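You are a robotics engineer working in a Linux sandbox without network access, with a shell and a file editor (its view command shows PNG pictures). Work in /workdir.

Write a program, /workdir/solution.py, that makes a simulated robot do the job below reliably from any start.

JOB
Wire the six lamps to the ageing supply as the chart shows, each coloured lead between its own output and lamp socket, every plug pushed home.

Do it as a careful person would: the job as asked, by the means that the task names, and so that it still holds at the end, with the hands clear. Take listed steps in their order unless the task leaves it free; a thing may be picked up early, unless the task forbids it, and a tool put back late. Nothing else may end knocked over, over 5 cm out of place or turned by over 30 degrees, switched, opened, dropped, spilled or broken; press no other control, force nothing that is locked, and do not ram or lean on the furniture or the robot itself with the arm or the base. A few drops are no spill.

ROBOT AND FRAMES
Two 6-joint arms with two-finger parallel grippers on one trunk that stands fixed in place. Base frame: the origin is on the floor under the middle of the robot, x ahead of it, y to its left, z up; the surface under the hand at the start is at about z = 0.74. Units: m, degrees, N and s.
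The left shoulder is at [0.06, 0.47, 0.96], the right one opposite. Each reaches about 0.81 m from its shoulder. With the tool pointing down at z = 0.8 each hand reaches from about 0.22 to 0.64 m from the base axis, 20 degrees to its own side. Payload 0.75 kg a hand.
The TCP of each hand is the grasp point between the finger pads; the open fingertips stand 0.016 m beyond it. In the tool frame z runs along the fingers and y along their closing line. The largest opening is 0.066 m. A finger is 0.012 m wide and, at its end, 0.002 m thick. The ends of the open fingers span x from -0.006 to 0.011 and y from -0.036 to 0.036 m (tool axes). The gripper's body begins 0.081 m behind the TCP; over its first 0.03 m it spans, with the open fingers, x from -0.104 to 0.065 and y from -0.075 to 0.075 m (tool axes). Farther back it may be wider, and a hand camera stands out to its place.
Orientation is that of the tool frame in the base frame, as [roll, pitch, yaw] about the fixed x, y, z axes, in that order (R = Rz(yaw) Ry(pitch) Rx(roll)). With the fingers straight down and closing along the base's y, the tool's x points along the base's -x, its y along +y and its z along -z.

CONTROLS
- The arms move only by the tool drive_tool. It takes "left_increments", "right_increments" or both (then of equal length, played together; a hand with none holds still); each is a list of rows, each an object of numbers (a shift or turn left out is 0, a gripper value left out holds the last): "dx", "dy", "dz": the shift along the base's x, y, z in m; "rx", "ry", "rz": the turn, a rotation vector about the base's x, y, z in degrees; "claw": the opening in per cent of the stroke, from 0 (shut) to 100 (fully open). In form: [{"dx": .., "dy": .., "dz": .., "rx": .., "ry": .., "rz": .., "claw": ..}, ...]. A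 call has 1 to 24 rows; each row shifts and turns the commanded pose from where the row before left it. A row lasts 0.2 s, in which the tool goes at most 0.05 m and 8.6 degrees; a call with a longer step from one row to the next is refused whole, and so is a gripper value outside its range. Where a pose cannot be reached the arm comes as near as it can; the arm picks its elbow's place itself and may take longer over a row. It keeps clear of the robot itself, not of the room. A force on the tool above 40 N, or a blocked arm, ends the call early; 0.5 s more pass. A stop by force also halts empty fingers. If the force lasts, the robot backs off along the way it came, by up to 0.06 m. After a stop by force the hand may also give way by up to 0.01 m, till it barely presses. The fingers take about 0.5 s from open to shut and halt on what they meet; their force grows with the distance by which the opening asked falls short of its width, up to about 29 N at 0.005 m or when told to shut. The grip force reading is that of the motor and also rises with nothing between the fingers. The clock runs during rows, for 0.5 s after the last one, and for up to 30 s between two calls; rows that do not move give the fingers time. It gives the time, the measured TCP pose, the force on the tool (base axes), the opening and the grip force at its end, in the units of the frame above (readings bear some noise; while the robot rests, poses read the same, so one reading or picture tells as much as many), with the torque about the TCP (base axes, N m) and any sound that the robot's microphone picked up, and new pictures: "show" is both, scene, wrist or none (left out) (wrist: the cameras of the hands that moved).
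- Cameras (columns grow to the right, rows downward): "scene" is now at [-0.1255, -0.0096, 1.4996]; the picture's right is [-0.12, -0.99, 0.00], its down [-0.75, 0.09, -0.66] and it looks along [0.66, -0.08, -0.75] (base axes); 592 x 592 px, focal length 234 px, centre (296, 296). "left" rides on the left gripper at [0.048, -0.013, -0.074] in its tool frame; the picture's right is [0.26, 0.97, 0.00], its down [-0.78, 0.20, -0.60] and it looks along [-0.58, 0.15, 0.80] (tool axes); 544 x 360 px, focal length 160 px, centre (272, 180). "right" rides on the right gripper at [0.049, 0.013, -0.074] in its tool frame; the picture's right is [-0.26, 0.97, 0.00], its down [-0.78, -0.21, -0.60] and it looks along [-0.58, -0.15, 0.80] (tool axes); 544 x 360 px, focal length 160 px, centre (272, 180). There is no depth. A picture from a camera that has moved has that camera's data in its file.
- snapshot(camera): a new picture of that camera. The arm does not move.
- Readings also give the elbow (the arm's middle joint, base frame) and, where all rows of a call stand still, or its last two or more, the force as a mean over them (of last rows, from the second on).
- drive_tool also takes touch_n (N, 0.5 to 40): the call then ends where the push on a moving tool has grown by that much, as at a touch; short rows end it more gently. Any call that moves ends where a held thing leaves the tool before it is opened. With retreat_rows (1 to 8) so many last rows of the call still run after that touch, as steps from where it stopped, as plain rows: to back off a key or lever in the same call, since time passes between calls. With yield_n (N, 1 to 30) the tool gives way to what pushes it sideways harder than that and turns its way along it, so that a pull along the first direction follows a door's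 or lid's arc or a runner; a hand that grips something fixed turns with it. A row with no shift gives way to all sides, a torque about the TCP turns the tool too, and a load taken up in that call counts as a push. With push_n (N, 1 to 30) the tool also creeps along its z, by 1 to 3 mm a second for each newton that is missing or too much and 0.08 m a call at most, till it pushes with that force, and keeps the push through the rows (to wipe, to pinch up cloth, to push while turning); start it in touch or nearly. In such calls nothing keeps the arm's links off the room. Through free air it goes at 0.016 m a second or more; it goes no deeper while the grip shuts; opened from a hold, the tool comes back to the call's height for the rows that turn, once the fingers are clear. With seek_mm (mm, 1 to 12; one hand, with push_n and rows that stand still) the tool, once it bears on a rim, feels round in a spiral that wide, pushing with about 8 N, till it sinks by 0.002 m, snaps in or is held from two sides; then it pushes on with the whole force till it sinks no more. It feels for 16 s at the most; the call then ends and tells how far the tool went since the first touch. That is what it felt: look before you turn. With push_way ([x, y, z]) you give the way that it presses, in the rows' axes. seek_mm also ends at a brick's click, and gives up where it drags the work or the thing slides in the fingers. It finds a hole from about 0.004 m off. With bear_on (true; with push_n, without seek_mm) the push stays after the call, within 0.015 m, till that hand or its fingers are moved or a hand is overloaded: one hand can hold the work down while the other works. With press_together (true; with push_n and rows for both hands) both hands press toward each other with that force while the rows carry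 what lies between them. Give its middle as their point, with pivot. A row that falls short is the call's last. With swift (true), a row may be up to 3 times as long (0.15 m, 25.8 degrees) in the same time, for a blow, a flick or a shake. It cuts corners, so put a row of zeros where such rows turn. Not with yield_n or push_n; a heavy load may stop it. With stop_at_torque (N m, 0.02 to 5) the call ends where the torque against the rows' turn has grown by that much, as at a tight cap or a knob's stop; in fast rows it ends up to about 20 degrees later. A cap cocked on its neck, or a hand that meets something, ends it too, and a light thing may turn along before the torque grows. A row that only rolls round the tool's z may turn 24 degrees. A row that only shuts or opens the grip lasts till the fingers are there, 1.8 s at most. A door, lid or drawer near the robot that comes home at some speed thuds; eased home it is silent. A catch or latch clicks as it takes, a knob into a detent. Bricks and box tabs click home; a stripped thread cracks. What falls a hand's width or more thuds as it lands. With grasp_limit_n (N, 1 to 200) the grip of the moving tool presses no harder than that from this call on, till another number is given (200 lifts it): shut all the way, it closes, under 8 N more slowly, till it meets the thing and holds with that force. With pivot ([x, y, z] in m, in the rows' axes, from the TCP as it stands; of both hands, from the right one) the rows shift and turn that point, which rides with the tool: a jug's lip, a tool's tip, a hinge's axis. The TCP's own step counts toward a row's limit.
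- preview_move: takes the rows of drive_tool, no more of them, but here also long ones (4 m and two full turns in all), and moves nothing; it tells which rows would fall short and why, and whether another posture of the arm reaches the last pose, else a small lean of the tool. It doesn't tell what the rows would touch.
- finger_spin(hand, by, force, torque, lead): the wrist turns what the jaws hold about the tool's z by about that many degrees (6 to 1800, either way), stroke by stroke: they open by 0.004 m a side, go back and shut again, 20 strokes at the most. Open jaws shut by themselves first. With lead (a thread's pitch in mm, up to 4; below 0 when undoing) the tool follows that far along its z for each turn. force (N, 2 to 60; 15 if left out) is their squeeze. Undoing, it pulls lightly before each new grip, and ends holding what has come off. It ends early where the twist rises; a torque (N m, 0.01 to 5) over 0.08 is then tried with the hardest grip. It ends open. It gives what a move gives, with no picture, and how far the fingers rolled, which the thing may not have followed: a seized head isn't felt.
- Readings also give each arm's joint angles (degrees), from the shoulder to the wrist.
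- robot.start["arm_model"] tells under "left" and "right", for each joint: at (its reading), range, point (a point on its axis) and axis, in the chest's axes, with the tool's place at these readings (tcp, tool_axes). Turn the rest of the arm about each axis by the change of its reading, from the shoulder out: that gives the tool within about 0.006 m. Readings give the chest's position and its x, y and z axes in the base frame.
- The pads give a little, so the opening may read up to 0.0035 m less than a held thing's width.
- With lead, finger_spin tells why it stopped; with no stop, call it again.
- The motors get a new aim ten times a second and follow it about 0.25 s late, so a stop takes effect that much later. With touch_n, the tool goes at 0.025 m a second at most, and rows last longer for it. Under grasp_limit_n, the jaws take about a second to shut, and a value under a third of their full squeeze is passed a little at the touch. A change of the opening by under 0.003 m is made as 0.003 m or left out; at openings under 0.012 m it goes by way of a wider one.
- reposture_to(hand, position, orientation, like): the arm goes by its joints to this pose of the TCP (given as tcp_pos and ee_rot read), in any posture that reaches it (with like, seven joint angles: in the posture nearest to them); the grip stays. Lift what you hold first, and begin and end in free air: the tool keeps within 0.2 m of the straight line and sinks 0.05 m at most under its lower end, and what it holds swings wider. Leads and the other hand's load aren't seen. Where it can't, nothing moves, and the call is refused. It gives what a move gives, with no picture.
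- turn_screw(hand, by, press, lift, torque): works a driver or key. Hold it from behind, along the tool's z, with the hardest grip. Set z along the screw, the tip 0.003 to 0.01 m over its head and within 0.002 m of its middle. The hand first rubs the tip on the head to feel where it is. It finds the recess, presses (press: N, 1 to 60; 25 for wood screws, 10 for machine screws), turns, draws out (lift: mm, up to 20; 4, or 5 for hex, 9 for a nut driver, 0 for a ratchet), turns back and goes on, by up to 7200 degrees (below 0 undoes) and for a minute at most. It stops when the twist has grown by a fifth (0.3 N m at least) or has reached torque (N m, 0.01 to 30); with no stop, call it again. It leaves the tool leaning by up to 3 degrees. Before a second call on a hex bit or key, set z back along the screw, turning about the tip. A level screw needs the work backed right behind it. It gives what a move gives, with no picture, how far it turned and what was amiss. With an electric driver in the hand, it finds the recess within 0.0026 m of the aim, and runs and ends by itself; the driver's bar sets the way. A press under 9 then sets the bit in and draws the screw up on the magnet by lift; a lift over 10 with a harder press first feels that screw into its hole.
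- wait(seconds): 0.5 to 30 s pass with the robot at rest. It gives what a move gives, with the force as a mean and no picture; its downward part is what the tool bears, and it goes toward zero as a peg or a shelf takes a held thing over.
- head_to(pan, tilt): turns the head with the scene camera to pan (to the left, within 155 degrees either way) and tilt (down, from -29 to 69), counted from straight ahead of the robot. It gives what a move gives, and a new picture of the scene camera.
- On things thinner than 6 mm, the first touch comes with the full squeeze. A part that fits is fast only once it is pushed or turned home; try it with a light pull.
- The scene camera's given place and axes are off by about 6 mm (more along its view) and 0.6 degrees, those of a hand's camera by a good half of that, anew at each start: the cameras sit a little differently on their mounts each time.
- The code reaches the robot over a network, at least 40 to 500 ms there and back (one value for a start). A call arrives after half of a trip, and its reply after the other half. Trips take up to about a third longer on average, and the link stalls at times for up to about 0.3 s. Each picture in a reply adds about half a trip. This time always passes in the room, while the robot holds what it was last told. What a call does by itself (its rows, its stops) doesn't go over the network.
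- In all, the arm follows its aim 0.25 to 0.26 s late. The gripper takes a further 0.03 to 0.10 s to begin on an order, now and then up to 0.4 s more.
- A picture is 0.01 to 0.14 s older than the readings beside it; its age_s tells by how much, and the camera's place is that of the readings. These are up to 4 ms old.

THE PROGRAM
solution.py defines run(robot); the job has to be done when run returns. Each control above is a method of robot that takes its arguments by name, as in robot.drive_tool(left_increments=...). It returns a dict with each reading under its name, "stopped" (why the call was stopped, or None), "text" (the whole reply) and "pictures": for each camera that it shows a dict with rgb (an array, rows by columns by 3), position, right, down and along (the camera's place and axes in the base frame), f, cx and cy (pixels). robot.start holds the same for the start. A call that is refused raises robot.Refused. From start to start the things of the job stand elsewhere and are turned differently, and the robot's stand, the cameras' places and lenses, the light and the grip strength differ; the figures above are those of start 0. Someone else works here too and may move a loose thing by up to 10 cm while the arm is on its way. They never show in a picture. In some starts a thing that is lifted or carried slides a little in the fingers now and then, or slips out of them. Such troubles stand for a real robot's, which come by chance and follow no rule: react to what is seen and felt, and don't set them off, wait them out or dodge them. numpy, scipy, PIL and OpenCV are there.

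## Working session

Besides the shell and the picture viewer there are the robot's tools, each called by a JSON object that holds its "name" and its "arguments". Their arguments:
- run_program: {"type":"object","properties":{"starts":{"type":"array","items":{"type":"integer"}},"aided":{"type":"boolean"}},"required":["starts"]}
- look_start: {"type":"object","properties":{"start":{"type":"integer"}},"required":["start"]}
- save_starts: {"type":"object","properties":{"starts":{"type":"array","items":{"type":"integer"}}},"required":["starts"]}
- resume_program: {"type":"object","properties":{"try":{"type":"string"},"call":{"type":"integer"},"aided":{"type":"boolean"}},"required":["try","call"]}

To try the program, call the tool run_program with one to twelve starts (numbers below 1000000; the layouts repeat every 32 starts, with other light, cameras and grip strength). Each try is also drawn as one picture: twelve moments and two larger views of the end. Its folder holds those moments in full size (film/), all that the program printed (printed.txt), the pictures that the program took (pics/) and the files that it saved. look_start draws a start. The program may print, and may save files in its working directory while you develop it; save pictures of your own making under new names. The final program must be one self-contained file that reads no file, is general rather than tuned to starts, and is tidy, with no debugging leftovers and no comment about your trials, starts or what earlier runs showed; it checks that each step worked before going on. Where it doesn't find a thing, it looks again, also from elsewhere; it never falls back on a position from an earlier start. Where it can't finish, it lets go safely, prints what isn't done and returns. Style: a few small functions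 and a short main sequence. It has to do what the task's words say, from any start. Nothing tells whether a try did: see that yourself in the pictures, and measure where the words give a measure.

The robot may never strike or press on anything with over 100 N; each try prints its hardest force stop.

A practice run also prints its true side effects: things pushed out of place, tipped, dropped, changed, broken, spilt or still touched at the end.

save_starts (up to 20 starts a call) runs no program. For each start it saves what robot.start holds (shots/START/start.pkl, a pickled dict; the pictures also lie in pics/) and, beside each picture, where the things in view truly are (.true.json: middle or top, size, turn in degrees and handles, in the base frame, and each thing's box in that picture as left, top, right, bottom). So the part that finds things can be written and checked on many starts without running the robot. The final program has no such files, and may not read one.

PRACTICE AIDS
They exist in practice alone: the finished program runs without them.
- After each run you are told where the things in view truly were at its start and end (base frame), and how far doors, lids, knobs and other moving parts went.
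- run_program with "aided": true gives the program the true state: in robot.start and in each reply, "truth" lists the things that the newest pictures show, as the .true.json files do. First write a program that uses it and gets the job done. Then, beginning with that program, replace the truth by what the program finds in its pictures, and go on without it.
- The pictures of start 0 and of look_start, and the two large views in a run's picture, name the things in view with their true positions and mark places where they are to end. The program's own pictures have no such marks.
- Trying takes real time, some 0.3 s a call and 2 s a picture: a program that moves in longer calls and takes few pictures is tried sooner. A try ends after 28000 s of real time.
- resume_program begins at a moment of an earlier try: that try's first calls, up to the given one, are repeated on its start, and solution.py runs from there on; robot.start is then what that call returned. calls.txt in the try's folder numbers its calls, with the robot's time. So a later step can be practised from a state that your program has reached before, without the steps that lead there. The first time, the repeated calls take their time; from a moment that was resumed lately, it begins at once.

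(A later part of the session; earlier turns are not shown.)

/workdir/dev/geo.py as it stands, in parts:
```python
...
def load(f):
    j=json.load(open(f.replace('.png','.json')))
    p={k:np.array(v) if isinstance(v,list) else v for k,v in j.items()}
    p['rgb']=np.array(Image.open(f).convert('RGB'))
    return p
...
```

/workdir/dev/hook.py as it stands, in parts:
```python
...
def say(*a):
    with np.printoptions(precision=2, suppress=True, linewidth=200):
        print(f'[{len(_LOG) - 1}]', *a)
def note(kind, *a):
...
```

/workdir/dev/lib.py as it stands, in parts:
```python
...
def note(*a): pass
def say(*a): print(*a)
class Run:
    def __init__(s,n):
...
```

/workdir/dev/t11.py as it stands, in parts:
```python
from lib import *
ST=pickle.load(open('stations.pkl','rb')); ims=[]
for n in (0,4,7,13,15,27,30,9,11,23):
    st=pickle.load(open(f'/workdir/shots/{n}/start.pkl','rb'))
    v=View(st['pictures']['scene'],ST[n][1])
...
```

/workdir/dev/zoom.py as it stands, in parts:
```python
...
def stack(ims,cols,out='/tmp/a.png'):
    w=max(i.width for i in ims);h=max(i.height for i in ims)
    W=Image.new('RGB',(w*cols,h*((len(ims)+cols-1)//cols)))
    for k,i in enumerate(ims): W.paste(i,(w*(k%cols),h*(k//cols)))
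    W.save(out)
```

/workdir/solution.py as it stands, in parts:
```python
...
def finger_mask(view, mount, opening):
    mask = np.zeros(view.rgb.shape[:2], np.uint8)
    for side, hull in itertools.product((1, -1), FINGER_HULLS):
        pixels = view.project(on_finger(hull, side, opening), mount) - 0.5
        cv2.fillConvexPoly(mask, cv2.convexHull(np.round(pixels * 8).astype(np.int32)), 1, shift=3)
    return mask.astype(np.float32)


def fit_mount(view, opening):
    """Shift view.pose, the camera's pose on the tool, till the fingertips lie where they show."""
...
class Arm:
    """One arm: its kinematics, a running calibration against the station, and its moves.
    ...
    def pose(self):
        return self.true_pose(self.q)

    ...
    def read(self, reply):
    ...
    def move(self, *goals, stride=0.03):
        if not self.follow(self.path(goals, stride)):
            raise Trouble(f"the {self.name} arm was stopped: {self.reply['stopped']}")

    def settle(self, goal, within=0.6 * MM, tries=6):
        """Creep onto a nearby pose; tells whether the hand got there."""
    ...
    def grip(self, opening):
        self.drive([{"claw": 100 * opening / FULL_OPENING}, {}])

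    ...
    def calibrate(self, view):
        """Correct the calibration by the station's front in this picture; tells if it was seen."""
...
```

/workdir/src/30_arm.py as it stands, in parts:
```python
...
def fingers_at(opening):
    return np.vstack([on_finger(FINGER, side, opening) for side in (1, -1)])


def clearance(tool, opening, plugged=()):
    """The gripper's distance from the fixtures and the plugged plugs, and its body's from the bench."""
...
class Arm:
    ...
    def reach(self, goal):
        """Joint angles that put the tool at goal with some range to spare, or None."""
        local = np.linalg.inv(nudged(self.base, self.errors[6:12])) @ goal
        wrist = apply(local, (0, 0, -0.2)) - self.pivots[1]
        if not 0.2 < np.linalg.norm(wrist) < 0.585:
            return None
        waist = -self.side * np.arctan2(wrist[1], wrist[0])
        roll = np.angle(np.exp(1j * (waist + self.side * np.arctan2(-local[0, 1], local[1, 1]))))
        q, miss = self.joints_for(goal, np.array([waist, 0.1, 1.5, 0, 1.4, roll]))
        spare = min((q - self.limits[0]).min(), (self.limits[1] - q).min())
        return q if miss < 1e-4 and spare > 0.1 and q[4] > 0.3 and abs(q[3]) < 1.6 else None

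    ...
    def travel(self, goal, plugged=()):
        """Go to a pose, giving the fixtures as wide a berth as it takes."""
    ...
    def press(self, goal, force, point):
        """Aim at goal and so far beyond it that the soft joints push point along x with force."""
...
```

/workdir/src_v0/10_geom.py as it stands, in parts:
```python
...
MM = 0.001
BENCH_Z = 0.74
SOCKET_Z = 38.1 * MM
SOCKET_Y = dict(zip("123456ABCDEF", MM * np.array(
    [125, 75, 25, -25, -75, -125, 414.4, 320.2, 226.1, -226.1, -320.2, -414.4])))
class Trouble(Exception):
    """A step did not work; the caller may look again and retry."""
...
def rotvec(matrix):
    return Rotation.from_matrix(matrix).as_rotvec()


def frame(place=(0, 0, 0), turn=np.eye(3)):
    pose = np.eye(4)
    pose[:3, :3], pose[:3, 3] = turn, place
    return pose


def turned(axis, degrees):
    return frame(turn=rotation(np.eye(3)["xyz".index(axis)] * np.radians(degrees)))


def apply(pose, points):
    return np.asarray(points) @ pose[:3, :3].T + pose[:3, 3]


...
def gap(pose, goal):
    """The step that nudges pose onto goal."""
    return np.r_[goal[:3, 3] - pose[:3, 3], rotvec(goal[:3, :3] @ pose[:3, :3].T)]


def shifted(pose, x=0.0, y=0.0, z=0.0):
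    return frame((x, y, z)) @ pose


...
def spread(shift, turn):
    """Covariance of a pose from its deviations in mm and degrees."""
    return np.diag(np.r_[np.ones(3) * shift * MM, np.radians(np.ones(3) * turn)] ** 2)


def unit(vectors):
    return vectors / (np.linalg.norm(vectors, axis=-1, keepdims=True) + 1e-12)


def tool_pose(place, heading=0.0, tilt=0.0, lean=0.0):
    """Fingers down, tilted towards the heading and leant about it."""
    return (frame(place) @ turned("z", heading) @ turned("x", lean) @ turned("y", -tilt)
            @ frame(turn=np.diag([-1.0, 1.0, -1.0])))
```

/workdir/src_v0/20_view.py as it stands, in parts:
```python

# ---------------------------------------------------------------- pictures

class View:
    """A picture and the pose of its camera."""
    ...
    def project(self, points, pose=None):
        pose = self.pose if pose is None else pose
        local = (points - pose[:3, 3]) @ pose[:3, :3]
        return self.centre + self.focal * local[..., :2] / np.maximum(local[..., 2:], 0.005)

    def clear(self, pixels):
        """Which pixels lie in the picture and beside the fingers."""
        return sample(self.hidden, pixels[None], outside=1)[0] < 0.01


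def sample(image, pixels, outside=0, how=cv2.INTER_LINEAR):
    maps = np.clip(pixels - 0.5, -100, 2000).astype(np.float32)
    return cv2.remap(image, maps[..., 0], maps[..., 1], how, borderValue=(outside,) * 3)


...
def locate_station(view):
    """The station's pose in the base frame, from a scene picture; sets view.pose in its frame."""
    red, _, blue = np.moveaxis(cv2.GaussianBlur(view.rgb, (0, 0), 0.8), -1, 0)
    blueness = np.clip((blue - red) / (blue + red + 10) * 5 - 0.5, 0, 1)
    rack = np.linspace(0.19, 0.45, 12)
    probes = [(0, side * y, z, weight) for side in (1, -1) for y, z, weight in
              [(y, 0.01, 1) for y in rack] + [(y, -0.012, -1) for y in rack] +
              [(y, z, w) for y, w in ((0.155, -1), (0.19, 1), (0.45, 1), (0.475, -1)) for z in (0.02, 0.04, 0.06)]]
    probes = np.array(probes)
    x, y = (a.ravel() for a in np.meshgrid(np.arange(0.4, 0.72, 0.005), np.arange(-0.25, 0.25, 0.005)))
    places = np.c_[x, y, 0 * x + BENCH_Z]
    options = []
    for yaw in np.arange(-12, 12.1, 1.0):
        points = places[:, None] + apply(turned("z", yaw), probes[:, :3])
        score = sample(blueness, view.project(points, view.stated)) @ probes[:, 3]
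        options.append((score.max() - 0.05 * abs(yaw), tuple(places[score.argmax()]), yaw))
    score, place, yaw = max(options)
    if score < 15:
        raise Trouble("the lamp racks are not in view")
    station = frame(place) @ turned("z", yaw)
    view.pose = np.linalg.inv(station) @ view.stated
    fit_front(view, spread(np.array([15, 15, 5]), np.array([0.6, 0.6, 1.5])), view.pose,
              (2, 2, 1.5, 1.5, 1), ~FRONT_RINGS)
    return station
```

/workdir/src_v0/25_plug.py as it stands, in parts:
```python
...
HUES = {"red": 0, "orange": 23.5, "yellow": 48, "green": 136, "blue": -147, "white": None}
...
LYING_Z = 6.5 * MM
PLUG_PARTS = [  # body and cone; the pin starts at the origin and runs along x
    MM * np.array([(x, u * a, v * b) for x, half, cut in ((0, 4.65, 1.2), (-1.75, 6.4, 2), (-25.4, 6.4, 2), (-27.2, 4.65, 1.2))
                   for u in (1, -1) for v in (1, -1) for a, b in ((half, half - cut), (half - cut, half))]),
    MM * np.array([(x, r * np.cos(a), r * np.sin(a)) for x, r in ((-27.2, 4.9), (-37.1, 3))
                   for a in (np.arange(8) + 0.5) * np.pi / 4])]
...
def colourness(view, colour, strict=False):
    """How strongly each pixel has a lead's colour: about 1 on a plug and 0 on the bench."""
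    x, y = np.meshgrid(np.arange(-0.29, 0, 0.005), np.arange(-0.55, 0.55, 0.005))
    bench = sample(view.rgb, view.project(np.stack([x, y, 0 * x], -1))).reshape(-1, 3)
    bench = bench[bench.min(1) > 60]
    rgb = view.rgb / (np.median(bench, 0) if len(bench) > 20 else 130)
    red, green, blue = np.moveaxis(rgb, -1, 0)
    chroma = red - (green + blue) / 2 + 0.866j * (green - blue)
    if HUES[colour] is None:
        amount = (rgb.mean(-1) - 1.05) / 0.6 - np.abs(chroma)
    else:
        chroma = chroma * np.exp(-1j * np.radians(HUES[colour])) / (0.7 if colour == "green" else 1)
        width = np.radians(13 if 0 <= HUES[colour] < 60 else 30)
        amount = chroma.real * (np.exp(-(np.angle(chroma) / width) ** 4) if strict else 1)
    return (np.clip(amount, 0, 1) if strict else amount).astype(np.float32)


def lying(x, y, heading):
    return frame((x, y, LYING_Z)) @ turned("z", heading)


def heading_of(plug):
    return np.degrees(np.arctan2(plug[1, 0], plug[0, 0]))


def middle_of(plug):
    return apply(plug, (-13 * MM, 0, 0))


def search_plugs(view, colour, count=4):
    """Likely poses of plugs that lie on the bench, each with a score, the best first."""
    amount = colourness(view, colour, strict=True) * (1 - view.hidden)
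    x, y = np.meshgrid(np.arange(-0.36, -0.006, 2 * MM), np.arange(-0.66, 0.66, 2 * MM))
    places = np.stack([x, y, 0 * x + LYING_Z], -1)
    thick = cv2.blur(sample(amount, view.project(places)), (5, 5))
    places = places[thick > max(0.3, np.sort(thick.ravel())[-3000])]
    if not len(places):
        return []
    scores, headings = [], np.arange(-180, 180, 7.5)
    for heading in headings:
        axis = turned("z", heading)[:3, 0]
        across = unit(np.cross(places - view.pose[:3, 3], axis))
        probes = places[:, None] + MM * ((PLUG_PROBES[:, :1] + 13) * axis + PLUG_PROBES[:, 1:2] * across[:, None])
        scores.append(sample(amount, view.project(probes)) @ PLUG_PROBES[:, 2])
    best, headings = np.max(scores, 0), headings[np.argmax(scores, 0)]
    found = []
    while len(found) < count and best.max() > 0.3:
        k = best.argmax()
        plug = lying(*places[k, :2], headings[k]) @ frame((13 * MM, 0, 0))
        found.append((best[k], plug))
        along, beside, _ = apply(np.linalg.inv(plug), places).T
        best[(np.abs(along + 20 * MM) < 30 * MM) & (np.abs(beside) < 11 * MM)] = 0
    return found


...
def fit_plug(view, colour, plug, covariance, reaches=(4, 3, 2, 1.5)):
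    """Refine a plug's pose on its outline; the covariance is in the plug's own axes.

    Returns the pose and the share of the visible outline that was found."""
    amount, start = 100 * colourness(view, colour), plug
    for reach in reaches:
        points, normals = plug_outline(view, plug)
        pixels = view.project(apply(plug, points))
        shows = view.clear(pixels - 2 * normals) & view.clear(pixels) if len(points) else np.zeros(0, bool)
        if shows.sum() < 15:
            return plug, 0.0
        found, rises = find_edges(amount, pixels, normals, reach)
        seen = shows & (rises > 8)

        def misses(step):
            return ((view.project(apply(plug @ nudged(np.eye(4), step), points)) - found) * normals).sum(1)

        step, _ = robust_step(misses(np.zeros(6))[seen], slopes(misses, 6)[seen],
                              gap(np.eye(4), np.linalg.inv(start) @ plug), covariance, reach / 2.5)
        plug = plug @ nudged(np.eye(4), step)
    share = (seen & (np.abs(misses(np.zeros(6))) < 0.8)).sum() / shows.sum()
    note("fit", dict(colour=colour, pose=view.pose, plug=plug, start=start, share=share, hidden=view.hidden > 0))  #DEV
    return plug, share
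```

View /tmp/a.png

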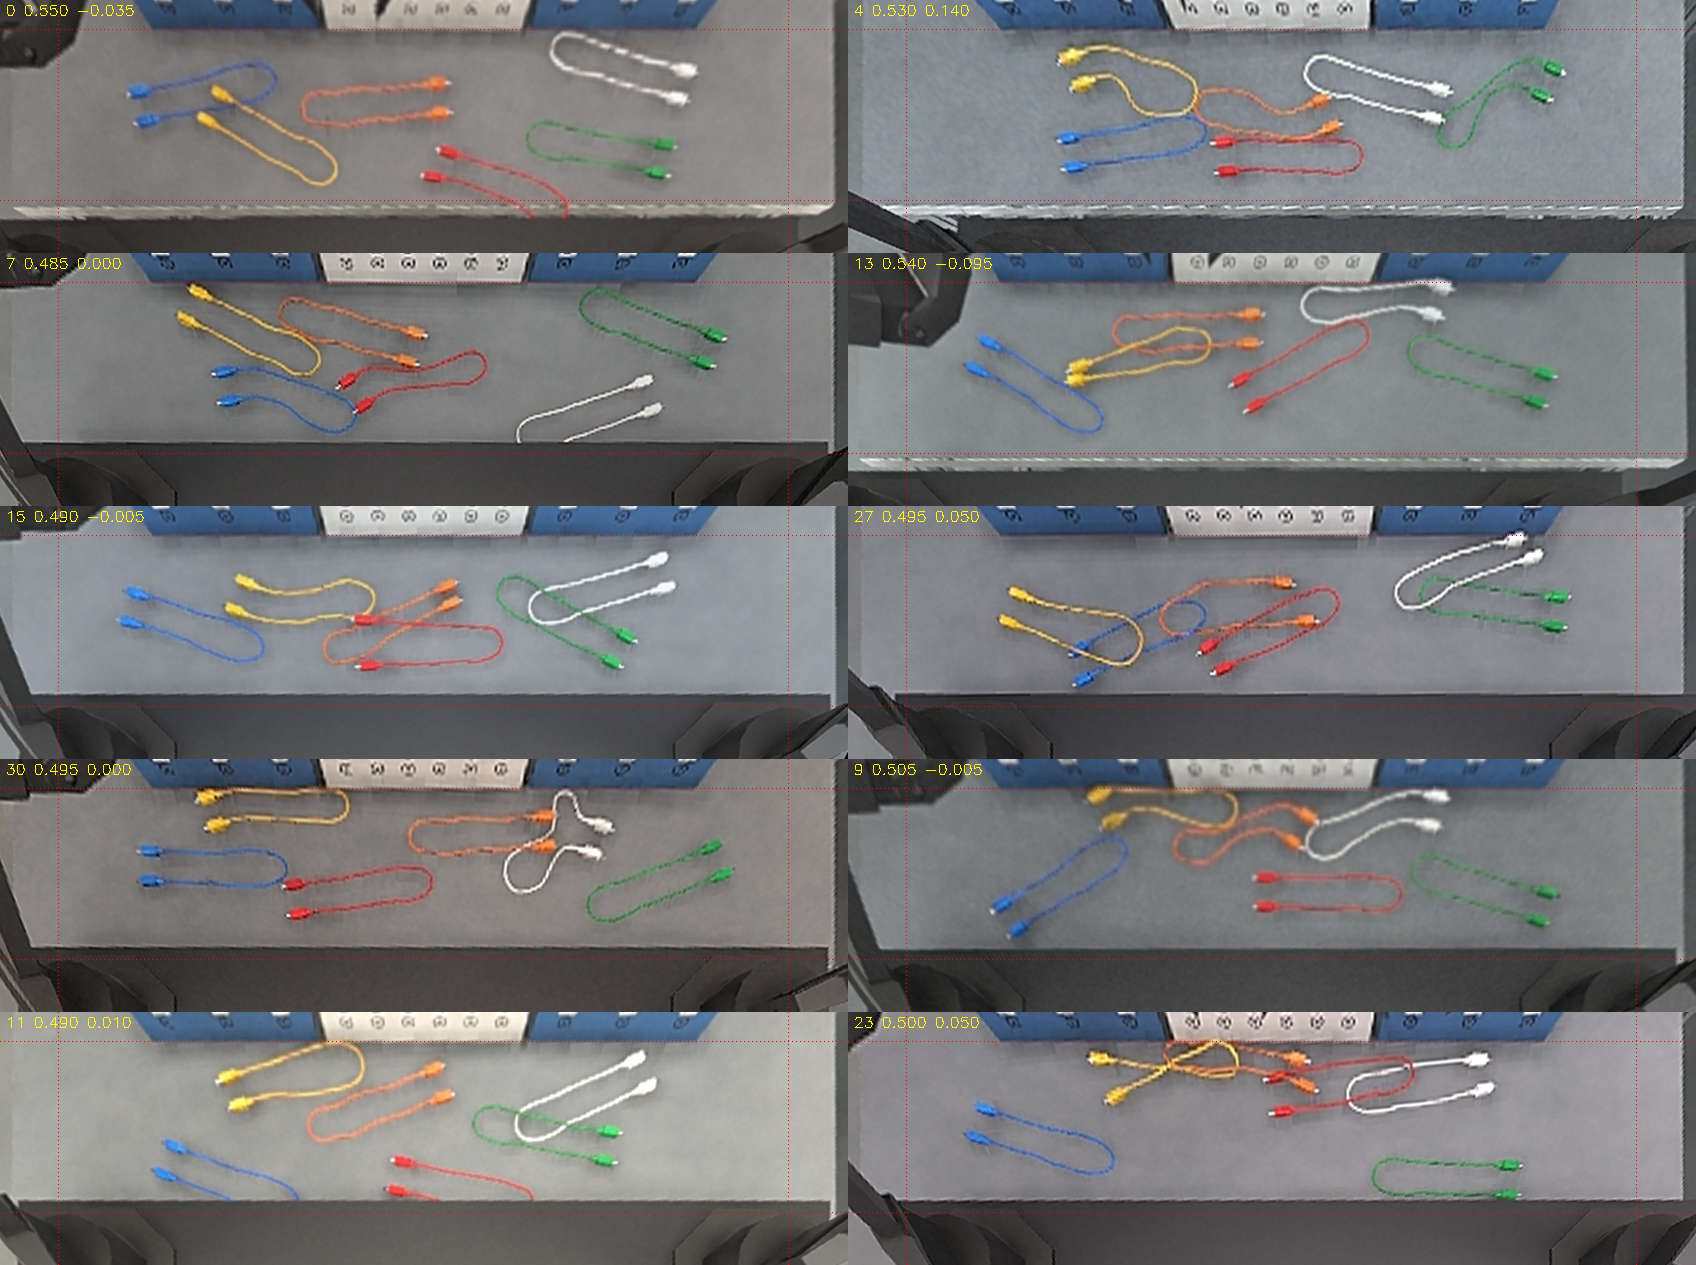

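```bash
cd /workdir && cat > src/40_job.py <<'E'

# ---------------------------------------------------------------- the work cell

class Cell:
    """The robot, its calibrated arms and what has been plugged so far."""

    def __init__(self, robot):
        self.robot, self.plugged = robot, {}
        self.arms = [Arm(robot, name, robot.start) for name in ("left", "right")]
        self.scene = None

    def park(self, *arms):
        for arm in arms or self.arms:
            home = arm.base @ tool_pose((0.36, arm.side * 0.5, BENCH_Z + 0.26))
            if np.linalg.norm(gap(arm.pose, home)[:3]) > 0.04:
                arm.travel(home, self.plugged)

    def go(self, arm, goal):
        self.park(*[other for other in self.arms if other is not arm])
        arm.travel(goal, self.plugged)

    def fits(self, arm, tool, opening=OPENING, margin=4 * MM, but=None):
        plugged = [name for name in self.plugged if name != but]
        return clearance(tool, opening, plugged) > margin and arm.reach(tool) is not None

    def survey(self):
        self.park()
        return View(self.robot.snapshot(camera="scene")["pictures"]["scene"], self.scene)

    def look(self, arm):
        """A hand camera's picture that also serves to correct the arm's calibration."""
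        view = arm.look()
        arm.calibrate(view)
        return view


def find_station(cell):
    for arm in cell.arms:
        arm.move(tool_pose((0.36, arm.side * 0.5, 0.26)))
    for pan, tilt in ((0, 50), (0, 42), (12, 50), (-12, 50)):
        view = View(cell.robot.head_to(pan=pan, tilt=tilt)["pictures"]["scene"])
        station = locate_station(view)
        if station is not None:
            cell.scene = view.pose
            say("station", station[:3, 3] * 1000); note("station", station)  #DEV
            for arm in cell.arms:
                arm.base = np.linalg.inv(station)
                arm.fixed_at = arm.pose
            return
    raise Trouble("the supply and the lamp racks were not found")


def calibrate_arm(cell, arm):
    """Show the hand camera its own fingers and the station's front from several sides."""
    mounted, fixes = False, 0
    for x, y, z, heading, tilt in 2 * [(-0.12, 0.15, 0.18, -10, 45), (-0.1, 0.02, 0.14, -15, 55),
                                       (-0.1, 0.3, 0.18, -20, 40), (-0.06, 0.25, 0.13, -10, 45)]:
        tool = tool_pose((x, arm.side * y, z), arm.side * heading, tilt)
        while arm.reach(tool) is None and abs(tool[1, 3]) < 0.4:
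            tool = shifted(tool, -0.005, arm.side * 0.02)
        cell.go(arm, tool)
        if not mounted:
            view = arm.look()
            view.pose = arm.mount
            mounted = fit_mount(view, arm.opening)
            arm.mount = view.pose if mounted else arm.mount
            say("mount", mounted)  #DEV
        fixes += mounted and arm.calibrate(arm.look())
        if fixes == 4:
            return
    raise Trouble(f"the {arm.name} hand camera could not be calibrated")


# ---------------------------------------------------------------- seeing plugs

ON_BENCH = spread(np.array([5, 5, 2]), np.array([8, 4, 10]))
IN_HAND = spread(np.array([2, 0.6, 1.5]), np.array([2, 5, 1.5]))
IN_SOCKET = spread(np.array([4, 0.3, 0.3]), np.array([12, 1, 1]))


def seat_of(socket, roll=0.0):
    return frame((0, SOCKET_Y[socket], SOCKET_Z)) @ turned("x", roll)


def hide_plugged(cell, view):
    for socket in cell.plugged:
        corners = view.project(apply(seat_of(socket), np.vstack(PLUG_PARTS) * [1.2, 1.3, 1.3]))
        cv2.fillConvexPoly(view.hidden, cv2.convexHull(corners.astype(np.int32)), 1)
    return view


def loose_plugs(view, colour, guesses=()):
    """The plugs that a hand camera's picture confirms, each with the share of its outline seen."""
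    starts = [plug for _, plug in search_plugs(view, colour, 3)]
    starts += [plug @ frame((-27 * MM, 0, 0)) @ turned("z", 180) for plug in starts]
    found = []
    for plug, share in sorted((fit_plug(view, colour, start, ON_BENCH) for start in [*guesses, *starts]),
                              key=lambda fit: -fit[1]):
        if share > 0.6 and all(distance(plug, other) > 11 * MM for _, other in found):
            found.append((share, plug))
    return found


def distance(plug, other):
    return np.linalg.norm(middle_of(plug) - middle_of(other))


def sight_plug(cell, arm, colour, guess):
    """The plug nearest to the guess, as the hand camera sees it now."""
    found = loose_plugs(hide_plugged(cell, cell.look(arm)), colour, [guess])
    say("sight", [(round(s, 2), pm(p)) for s, p in found])  #DEV
    if not found:
        raise Trouble(f"no {colour} plug lies there")
    return min(found, key=lambda f: distance(f[1], guess) - 0.05 * f[0])[1]


def sight_held(cell, arm, colour, held):
    """The held plug's pose on the tool, which may have slid or turned since it was last seen."""
    view = cell.look(arm)
    view.hidden = finger_mask(view, np.linalg.inv(arm.pose) @ view.pose, arm.opening, (-arm.side,))
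    plug, share = fit_plug(view, colour, arm.pose @ held, IN_HAND)
    if share < 0.7:
        for x, z, pitch in itertools.product((0, -5, 5), (0, -3, 3), (0, -15, 15, -30)):
            start = frame((x * MM - 12 * MM, 0, z * MM)) @ turned("y", pitch) @ frame((12 * MM, 0, 0))
            other, more = fit_plug(view, colour, arm.pose @ held @ start, IN_HAND)
            plug, share = (other, more) if more > share + 0.05 else (plug, share)
    say("held", pm(np.linalg.inv(HELD) @ np.linalg.inv(arm.pose) @ plug), round(share, 2), "at", pm(plug))  #DEV
    if not 10 * MM < arm.opening < 13.5 * MM or share < 0.5:
        raise Trouble(f"the {colour} plug is not held properly")
    return np.linalg.inv(arm.pose) @ plug


def seated_depth(cell, arm, colour, socket):
    """How far the plug's front is from the panel (negative), or None if it is not in the socket."""
    view = cell.look(arm)
    plug, share = max((fit_plug(view, colour, shifted(seat_of(socket, roll), x * MM), IN_SOCKET)
                       for x in (0, -4, -8) for roll in (0, -25, 25)), key=lambda fit: fit[1])
    say("seated", socket, pm(np.linalg.inv(seat_of(socket)) @ plug), round(share, 2))  #DEV
    return plug[0, 3] if share > 0.55 else None


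# ---------------------------------------------------------------- choosing grips

def grip_pose(thing, style, floor=0.0):
    """The tool astride the thing's origin, with its fingertips just above the floor's height."""
    swivel, tilt, lean = style
    tool = tool_pose(thing[:3, 3], heading_of(thing) + swivel, tilt, lean)
    lowest = apply(tool, fingers_at(14 * MM))[:, 2].min()
    return tool @ frame((0, 0, (floor + 0.8 * MM - lowest) / tool[2, 2]))


def plug_grip(plug, style):
    return grip_pose(plug @ frame((-12.4 * MM, 0, 0)), style, max(middle_of(plug)[2] - LYING_Z - 1.5 * MM, 0))


def awkwardness(style):
    swivel, tilt, lean = style
    return abs((swivel + 90) % 180 - 90) / 12 + abs(tilt - 25) / 16 + (lean / 12) ** 2 + (swivel > 90) / 2


STYLES = sorted(itertools.product((0, 15, -15, 30, -30, 180, 165, 195, 150, 210), (25, 33, 12, 0, -12),
                                  (0, 10, -10, 20, -20)), key=awkwardness)
DIRECT_STYLES = [style for style in STYLES if style[0] < 90 and style[1] >= 25]
HELD = np.linalg.inv(plug_grip(lying(0, 0, 0), (0, 25, 0))) @ lying(0, 0, 0)


def can_grip(cell, arm, tool):
    return all(cell.fits(arm, shifted(tool, z=z)) for z in (0, 0.05))


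def choose_seat(cell, arm, socket, held):
    """The plug's seat, rolled so that the arm reaches it, or None."""
    for roll in (0, 10, -10, 20, -20, 30, -30):
        seat = seat_of(socket, roll)
        if cell.fits(arm, seat @ np.linalg.inv(held), margin=2 * MM, but=socket):
            return seat
    return None


def direct_grips(cell, plug, socket, styles=DIRECT_STYLES):
    """For each arm that can take the plug straight to the socket: cost, arm and style."""
    for arm in cell.arms:
        for style in styles:
            if can_grip(cell, arm, plug_grip(plug, style)):
                held = np.linalg.inv(plug_grip(plug, (0, style[1], 0))) @ plug
                seat = choose_seat(cell, arm, socket, held)
                if seat is not None:
                    yield awkwardness(style) + 3 * abs(seat[2, 1]), arm, style
                    break


def choose_grip(cell, plug, socket):
    """The cheapest grip as cost, arm, style and whether it serves for plugging in; or None."""
    options = [(*option, True) for option in direct_grips(cell, plug, socket)]
    for arm in cell.arms:
        style = next((style for style in STYLES if can_grip(cell, arm, plug_grip(plug, style))), None)
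        if style is not None:
            options.append((4 + awkwardness(style), arm, style, False))
    return min(options, key=lambda option: option[0], default=None)


# ---------------------------------------------------------------- handling plugs

def close_on(arm, tool, least, most):
    """Sink onto a grip pose and shut the fingers; checks the width of what they hold."""
    arm.move(shifted(tool, z=2 * MM), stride=0.006)
    left = arm.settle(tool, 1.5 * MM, 3)
    if abs(left[2]) < 4 * MM:
        arm.grip(0)
    say("closed", left * 1000, arm.opening, arm.force)  #DEV
    if not least < arm.opening < most:
        raise Trouble(f"the fingers hold {arm.opening / MM:.0f} mm")


def pick_plug(cell, colour, plug, socket, opening):
    """Take a plug off the bench. Returns the arm, the plug's pose on it and if it can go straight in."""
    for _ in range(3):
        choice = choose_grip(cell, plug, socket)
        if choice is None:
            raise Trouble(f"there is no room to grip the {colour} plug")
        _, arm, style, direct = choice
        say("pick", arm.name, style, direct, pm(plug))  #DEV
        cell.go(arm, shifted(plug_grip(plug, style), z=0.05))
        arm.grip(opening)
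        before, plug = plug, sight_plug(cell, arm, colour, plug)
        if distance(before, plug) < 0.025 and before[:3, 0] @ plug[:3, 0] > 0.9 \
                and can_grip(cell, arm, plug_grip(plug, style)):
            break
    else:
        raise Trouble(f"the {colour} plug could not be approached")
    arm.move(shifted(plug_grip(plug, style), z=0.018))
    before, plug = plug, sight_plug(cell, arm, colour, plug)
    if distance(before, plug) > 0.012:
        raise Trouble(f"the {colour} plug has moved")
    close_on(arm, plug_grip(plug, style), 10 * MM, 13.5 * MM)
    arm.move(shifted(arm.pose, z=0.05))
    square = plug_grip(plug, (180 * (style[0] > 90), style[1], 0))
    return arm, sight_held(cell, arm, colour, np.linalg.inv(square) @ plug), direct


def clutter(view):
    """A function that tells how much of any lead lies round places on the bench."""
    amount = np.max([colourness(view, colour, strict=True) for colour in HUES], 0)
    around = MM * np.array([(x, y, 0) for x in range(-24, 25, 4) for y in range(-24, 25, 4)])
    return lambda places: sample(amount, view.project(places[:, None] + around)).mean(1)


def lay_down(cell, arm, colour, held, socket, scene):
    """Lay the held plug on a free spot from which it can be taken straight to the socket."""
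    now = arm.pose @ held
    spots = np.array(list(itertools.product(np.arange(-0.2, -0.09, 0.02), np.arange(-0.46, 0.47, 0.03),
                                            (0, 30, -30, 60, -60))))
    places = np.c_[spots[:, :2], 0 * spots[:, 0]]
    cost = (8 * clutter(scene)(places) + 2 * np.linalg.norm(places - middle_of(now), axis=1)
            + 2 * np.abs(places[:, 1] - SOCKET_Y[socket]) + np.abs(spots[:, 2]) / 150)
    for name in (name for name in cell.plugged if cell.plugged[name] == colour):
        cost[np.hypot(places[:, 0], places[:, 1] - SOCKET_Y[name]) > 0.36] = np.inf
    order = [k for k in np.argsort(cost) if cost[k] < np.inf]
    for easy, k in itertools.product((DIRECT_STYLES[:4], None), order):
        plug = lying(*spots[k]) @ frame((13 * MM, 0, 0))
        tool = plug @ np.linalg.inv(held)
        tool = shifted(tool, z=max(1.5 * MM - apply(tool, fingers_at(14 * MM))[:, 2].min(), MM))
        if can_grip(cell, arm, tool) and (easy is None or any(direct_grips(cell, plug, socket, easy))):
            say("lay down", spots[k], easy is None)  #DEV
            cell.go(arm, shifted(tool, z=0.05))
            arm.move(shifted(tool, z=2 * MM), stride=0.012)
            arm.settle(tool, 2 * MM, 2)
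            return release(arm)
    raise Trouble(f"there is no spot for the {colour} plug")


def release(arm):
    arm.grip(OPENING)
    arm.move(arm.pose @ frame((0, 0, -0.012)), shifted(arm.pose, -0.01, 0, 0.035), stride=0.012)


def push(arm, seat, held):
    """Push the plug along its socket with rising force, then ease off."""
    force = 3
    for _ in range(16):
        depth = (arm.pose @ held)[0, 3]
        arm.press(shifted(seat, depth + 2 * MM) @ np.linalg.inv(held), force, seat[:3, 3] + (depth, 0, 0))
        say("push", force, pm(np.linalg.inv(seat) @ arm.pose @ held), arm.force)  #DEV
        if (arm.pose @ held)[0, 3] - depth < MM:
            if force >= (9 if depth < -8 * MM else 15) or np.linalg.norm(arm.force) > 32:
                break
            force += 3
    arm.press(arm.pose, 0, seat[:3, 3])


def plug_in(cell, arm, colour, held, socket):
    """Bring the held plug to its socket and push it home; tells whether the hold allowed that."""
    def seat_for(held):
        seat = choose_seat(cell, arm, socket, held)
        if seat is None:
            raise Trouble(f"the {colour} plug has slid in the fingers")
        return seat

    cell.go(arm, shifted(seat_for(held), -0.07, 0, 0.025) @ np.linalg.inv(held))
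    for y, z in MM * np.array([(0, 0), (0, 0), (0, 1.5), (1.5, 0), (-1.5, 0), (0, -1.5)]):
        held = sight_held(cell, arm, colour, held)
        arm.move(shifted(seat_for(held), -0.036, y, z) @ np.linalg.inv(held))
        held = sight_held(cell, arm, colour, held)
        seat = shifted(seat_for(held), 0, y, z)
        for x in (-0.024, -0.018, -0.014, -0.011):
            arm.move(shifted(seat, x) @ np.linalg.inv(held), stride=0.004)
            say("near", pm(np.linalg.inv(seat) @ arm.pose @ held))  #DEV
        for _ in range(3):
            push(arm, seat, held)
            if (arm.pose @ held)[0, 3] < -8 * MM:
                break
            held = sight_held(cell, arm, colour, held)
            if (arm.pose @ held)[0, 3] > -2 * MM:
                cell.plugged[socket] = colour
                return release(arm)
        arm.move(shifted(seat, -0.045) @ np.linalg.inv(held), stride=0.01)
    raise Trouble(f"the {colour} plug does not go into socket {socket}")


def let_go(cell):
    """Set down whatever is held, open the fingers and rise clear."""
    for arm in cell.arms:
        try:
            tip = apply(arm.pose, fingers_at(14 * MM))[:, 2].min()
            if 2 * MM < arm.opening < 16 * MM and 5 * MM < tip < 0.15:
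                back = min(0, -0.1 - arm.pose[0, 3])
                arm.move(shifted(arm.pose, back), shifted(arm.pose, back, 0, 8 * MM - tip), stride=0.015)
            if tip < 0.15:
                release(arm)
        except Trouble:
            arm.grip(OPENING)


# ---------------------------------------------------------------- tugging a lead

def cable_grips(view, colour, plug):
    """Poses along the cable behind a plug, each with its length from the plug and its clutter."""
    x, y = np.meshgrid(np.arange(-0.3, 0, 2 * MM), np.arange(-0.62, 0.62, 2 * MM), indexing="ij")
    places = np.stack([x, y, 0 * x + CABLE_Z], -1)
    amounts = {name: sample(colourness(view, name, strict=True) * (1 - view.hidden), view.project(places))
               for name in HUES}
    own = amounts.pop(colour)
    others = cv2.blur(np.max(list(amounts.values()), 0), (13, 13))
    passable = cv2.dilate((own > 0.25).astype(np.uint8), np.ones((3, 3)))
    reached = (np.linalg.norm(places - middle_of(plug), axis=-1) < 15 * MM).astype(np.uint8)
    for step in range(1, 41):
        front = cv2.dilate(reached, cv2.getStructuringElement(cv2.MORPH_ELLIPSE, (7, 7))) * passable > reached
        reached[front] = 1
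        if step > 5 and own[front].max(initial=0) > 0.3:
            place = places[front][own[front].argmax()]
            near = (np.linalg.norm(places - place, axis=-1) < 14 * MM) * own
            spot = places[near > 0][:, :2]
            sizes, ways = np.linalg.eigh(np.cov(spot.T, aweights=near[near > 0] ** 2))
            if sizes[1] > 3 * sizes[0]:
                heading = np.degrees(np.arctan2(ways[1, 1], ways[0, 1]))
                yield frame(place) @ turned("z", heading), 6 * MM * step, others[front][own[front].argmax()]


def choose_cable_grip(cell, view, colour, plug, arms, near=None):
    options = []
    for cable, length, crowded in cable_grips(view, colour, plug):
        for arm in arms:
            style = next((style for style in STYLES if abs(style[2]) <= 10 and awkwardness(style) < 3
                          and can_grip(cell, arm, grip_pose(cable, style))), None)
            if style is not None:
                away = 0 if near is None else np.linalg.norm(cable[:3, 3] - near[:3, 3])
                options.append((10 * length + 30 * crowded + awkwardness(style) + 60 * away, arm, cable, style, length))
    if not options:
        raise Trouble(f"there is no room to grip the {colour} cable")
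    return min(options, key=lambda option: option[0])[1:]


def tug(cell, colour, plug, scene):
    """Draw a plug that cannot be gripped into the open by its cable."""
    arm, cable, style, length = choose_cable_grip(cell, scene, colour, plug, cell.arms)
    say("tug", arm.name, pm(cable), style, length)  #DEV
    cell.go(arm, shifted(grip_pose(cable, style), z=0.05))
    arm.grip(OPENING)
    view = cell.look(arm)
    offsets = MM * np.array([[(x, y, 0) for x in range(-6, 7, 2)] for y in range(-12, 13)])
    seen = sample(colourness(view, colour, strict=True), view.project(apply(cable, offsets))).mean(1)
    if seen.max() < 0.3:
        raise Trouble(f"the {colour} cable is not there")
    cable = cable @ frame(offsets[np.convolve(seen, np.ones(3), "same").argmax(), 3])
    arm.move(shifted(grip_pose(cable, style), z=0.018))
    close_on(arm, grip_pose(cable, style), 1.5 * MM, 7 * MM)
    start, middle = arm.pose, middle_of(plug)
    wanted = np.array([-0.13, np.clip(middle[1], -0.4, 0.4), 0])
    shifts = np.array([(x, y, 0) for x in np.arange(-0.24, -0.05, 0.02) - start[0, 3]
                       for y in np.arange(-0.16, 0.17, 0.02)])
    ends = cable[:3, 3] + shifts
    drawn = ends + unit(middle - ends) * np.minimum(np.linalg.norm(middle - ends, axis=1), length + 0.015)[:, None]
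    cost = np.linalg.norm((drawn - wanted) * [1, 0.25, 0], axis=1) + 0.1 * np.linalg.norm(shifts, axis=1)
    shift = next((shifts[k] for k in np.argsort(cost) if can_grip(cell, arm, shifted(start, *shifts[k]))), None)
    say("tug by", shift)  #DEV
    if shift is not None:
        arm.move(shifted(start, z=0.02), shifted(start, *shift[:2], 0.02), shifted(start, *shift[:2], 0.005), stride=0.02)
    release(arm)


# ---------------------------------------------------------------- the job

def find_plugs(cell, colour, scene, count):
    """The loose plugs of a lead, from the scene camera or else from a sweep with the hand cameras."""
    found = [plug for score, plug in search_plugs(hide_plugged(cell, scene), colour, count) if score > 0.45]
    say("found", colour, [(round(s, 2), pm(p)) for s, p in search_plugs(scene, colour)])  #DEV
    return found


def fill_socket(cell, colour, socket, attempt):
    """One go at getting a plug of this lead into the socket, or at least nearer to that."""
    scene = cell.survey()
    plugs = find_plugs(cell, colour, scene, 2 - list(cell.plugged.values()).count(colour))
    if not plugs:
        raise Trouble(f"no loose {colour} plug is in view")
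    plugs.sort(key=lambda plug: -middle_of(plug)[0])
    for plug in plugs:
        if choose_grip(cell, plug, socket) is None:
            return tug(cell, colour, plug, scene)
    arm, held, direct = pick_plug(cell, colour, plugs[0], socket, OPENING)
    if direct and choose_seat(cell, arm, socket, held) is not None:
        plug_in(cell, arm, colour, held, socket)
        seated_depth(cell, arm, colour, socket)
    else:
        lay_down(cell, arm, colour, held, socket, scene)


def wire(cell, colour, socket):
    for attempt in range(8):
        if socket in cell.plugged:
            return
        say("=====", colour, socket, attempt)  #DEV
        try:
            fill_socket(cell, colour, socket, attempt)
        except Trouble as trouble:
            print(f"{colour} lead, socket {socket}: {trouble}")
            say("TROUBLE", trouble)  #DEV
            let_go(cell)


def run(robot):
    cell = Cell(robot)
    find_station(cell)
    for arm in cell.arms:
        calibrate_arm(cell, arm)
    for colour, sockets in (("yellow", "2A"), ("white", "5F"), ("red", "1B"), ("orange", "6E"), ("blue", "4C"), ("green", "3D")):
        for socket in sockets:
            wire(cell, colour, socket)
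    cell.survey()
    print("plugged", cell.plugged)
E
python3 - <<'E'
s=open('src/10_geom.py').read()
s=s.replace('SOCKET_Z = 38.1 * MM','OPENING = 24 * MM\nCABLE_Z = 2.5 * MM\nSOCKET_Z = 38.1 * MM')
open('src/10_geom.py','w').write(s)
s=open('src/20_view.py').read()
s=s.replace('''        raise Trouble("the lamp racks are not in view")''','''        return None''').replace("from a scene picture; sets view.pose in its frame.","or None; sets the scene view's pose in its frame.")
open('src/20_view.py','w').write(s)
s=open('src/25_plug.py').read()
s=s.replace("np.arange(-0.36, -0.006, 2 * MM), np.arange(-0.66, 0.66, 2 * MM)","np.arange(-0.31, -0.004, 2 * MM), np.arange(-0.62, 0.62, 2 * MM)")
s=s.replace("np.arange(-0.29, 0, 0.005)","np.arange(-0.26, 0, 0.005)")
s=s.replace("hidden=view.hidden > 0","")
open('src/25_plug.py','w').write(s)
s=open('dev/hook.py').read()
s=s.replace('''        print(f'[{len(_LOG) - 1}]', *a)''','''        print(f'[{len(_LOG) - 1}]', *a, file=_OUT, flush=True)
_OUT = open('dev.txt', 'w')
def pm(p): return np.round(np.r_[p[:3, 3] * 1000, np.degrees(rotvec(p[:3, :3]))], 1)''')
open('dev/hook.py','w').write(s)
s=open('dev/lib.py').read()
s=s.replace("def say(*a): print(*a)","def say(*a): print(*a)\ndef pm(p): return np.round(np.r_[p[:3, 3] * 1000, np.degrees(rotvec(p[:3, :3]))], 1)")
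open('dev/lib.py','w').write(s)
E
cat > build.sh <<'E'
#!/bin/bash
# usage: build.sh [experiment file]  (dev build with logging)
cd /workdir; cat src/*.py $1 dev/hook.py > solution.py; python3 -c "import ast;ast.parse(open('solution.py').read())"
E
./build.sh; cd dev; cat > t12.py <<'E'
from lib import *
import time
ST=pickle.load(open('stations.pkl','rb'))
def say(*a): pass
class R: pass
print(pm(np.linalg.inv(HELD)))
for n in map(int,sys.argv[1:]) if len(sys.argv)>1 else range(32):
    r=R(); r.start=pickle.load(open(f'/workdir/shots/{n}/start.pkl','rb'))
    c=Cell(r)
    for a in c.arms: a.base=np.linalg.inv(ST[n][0])
    v=View(r.start['pictures']['scene'],ST[n][1]); t0=time.time(); line=''
    for col,so in (("yellow", "2A"), ("white", "5F"), ("red", "1B"), ("orange", "6E"), ("blue", "4C"), ("green", "3D")):
        P=sorted(find_plugs(c,col,v,2),key=lambda p:-middle_of(p)[0]); line+=' |'+col[0]
        for p,s in zip(P,so):
            ch=choose_grip(c,p,s)
            if ch is None:
                try: g=choose_cable_grip(c,v,col,p,c.arms); line+=f' TUG({middle_of(p)[0]*1000:.0f},{g[3]*1000:.0f})'
                except Trouble: line+=' NONE'
            else: line+=f" {ch[1].name[0]}{'' if ch[3] else '*'}{'' if ch[2]==(0,25,0) else ch[2]}".replace(', ',',')
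    print(n,line,f'{time.time()-t0:.0f}s')
E
python3 t12.py
```

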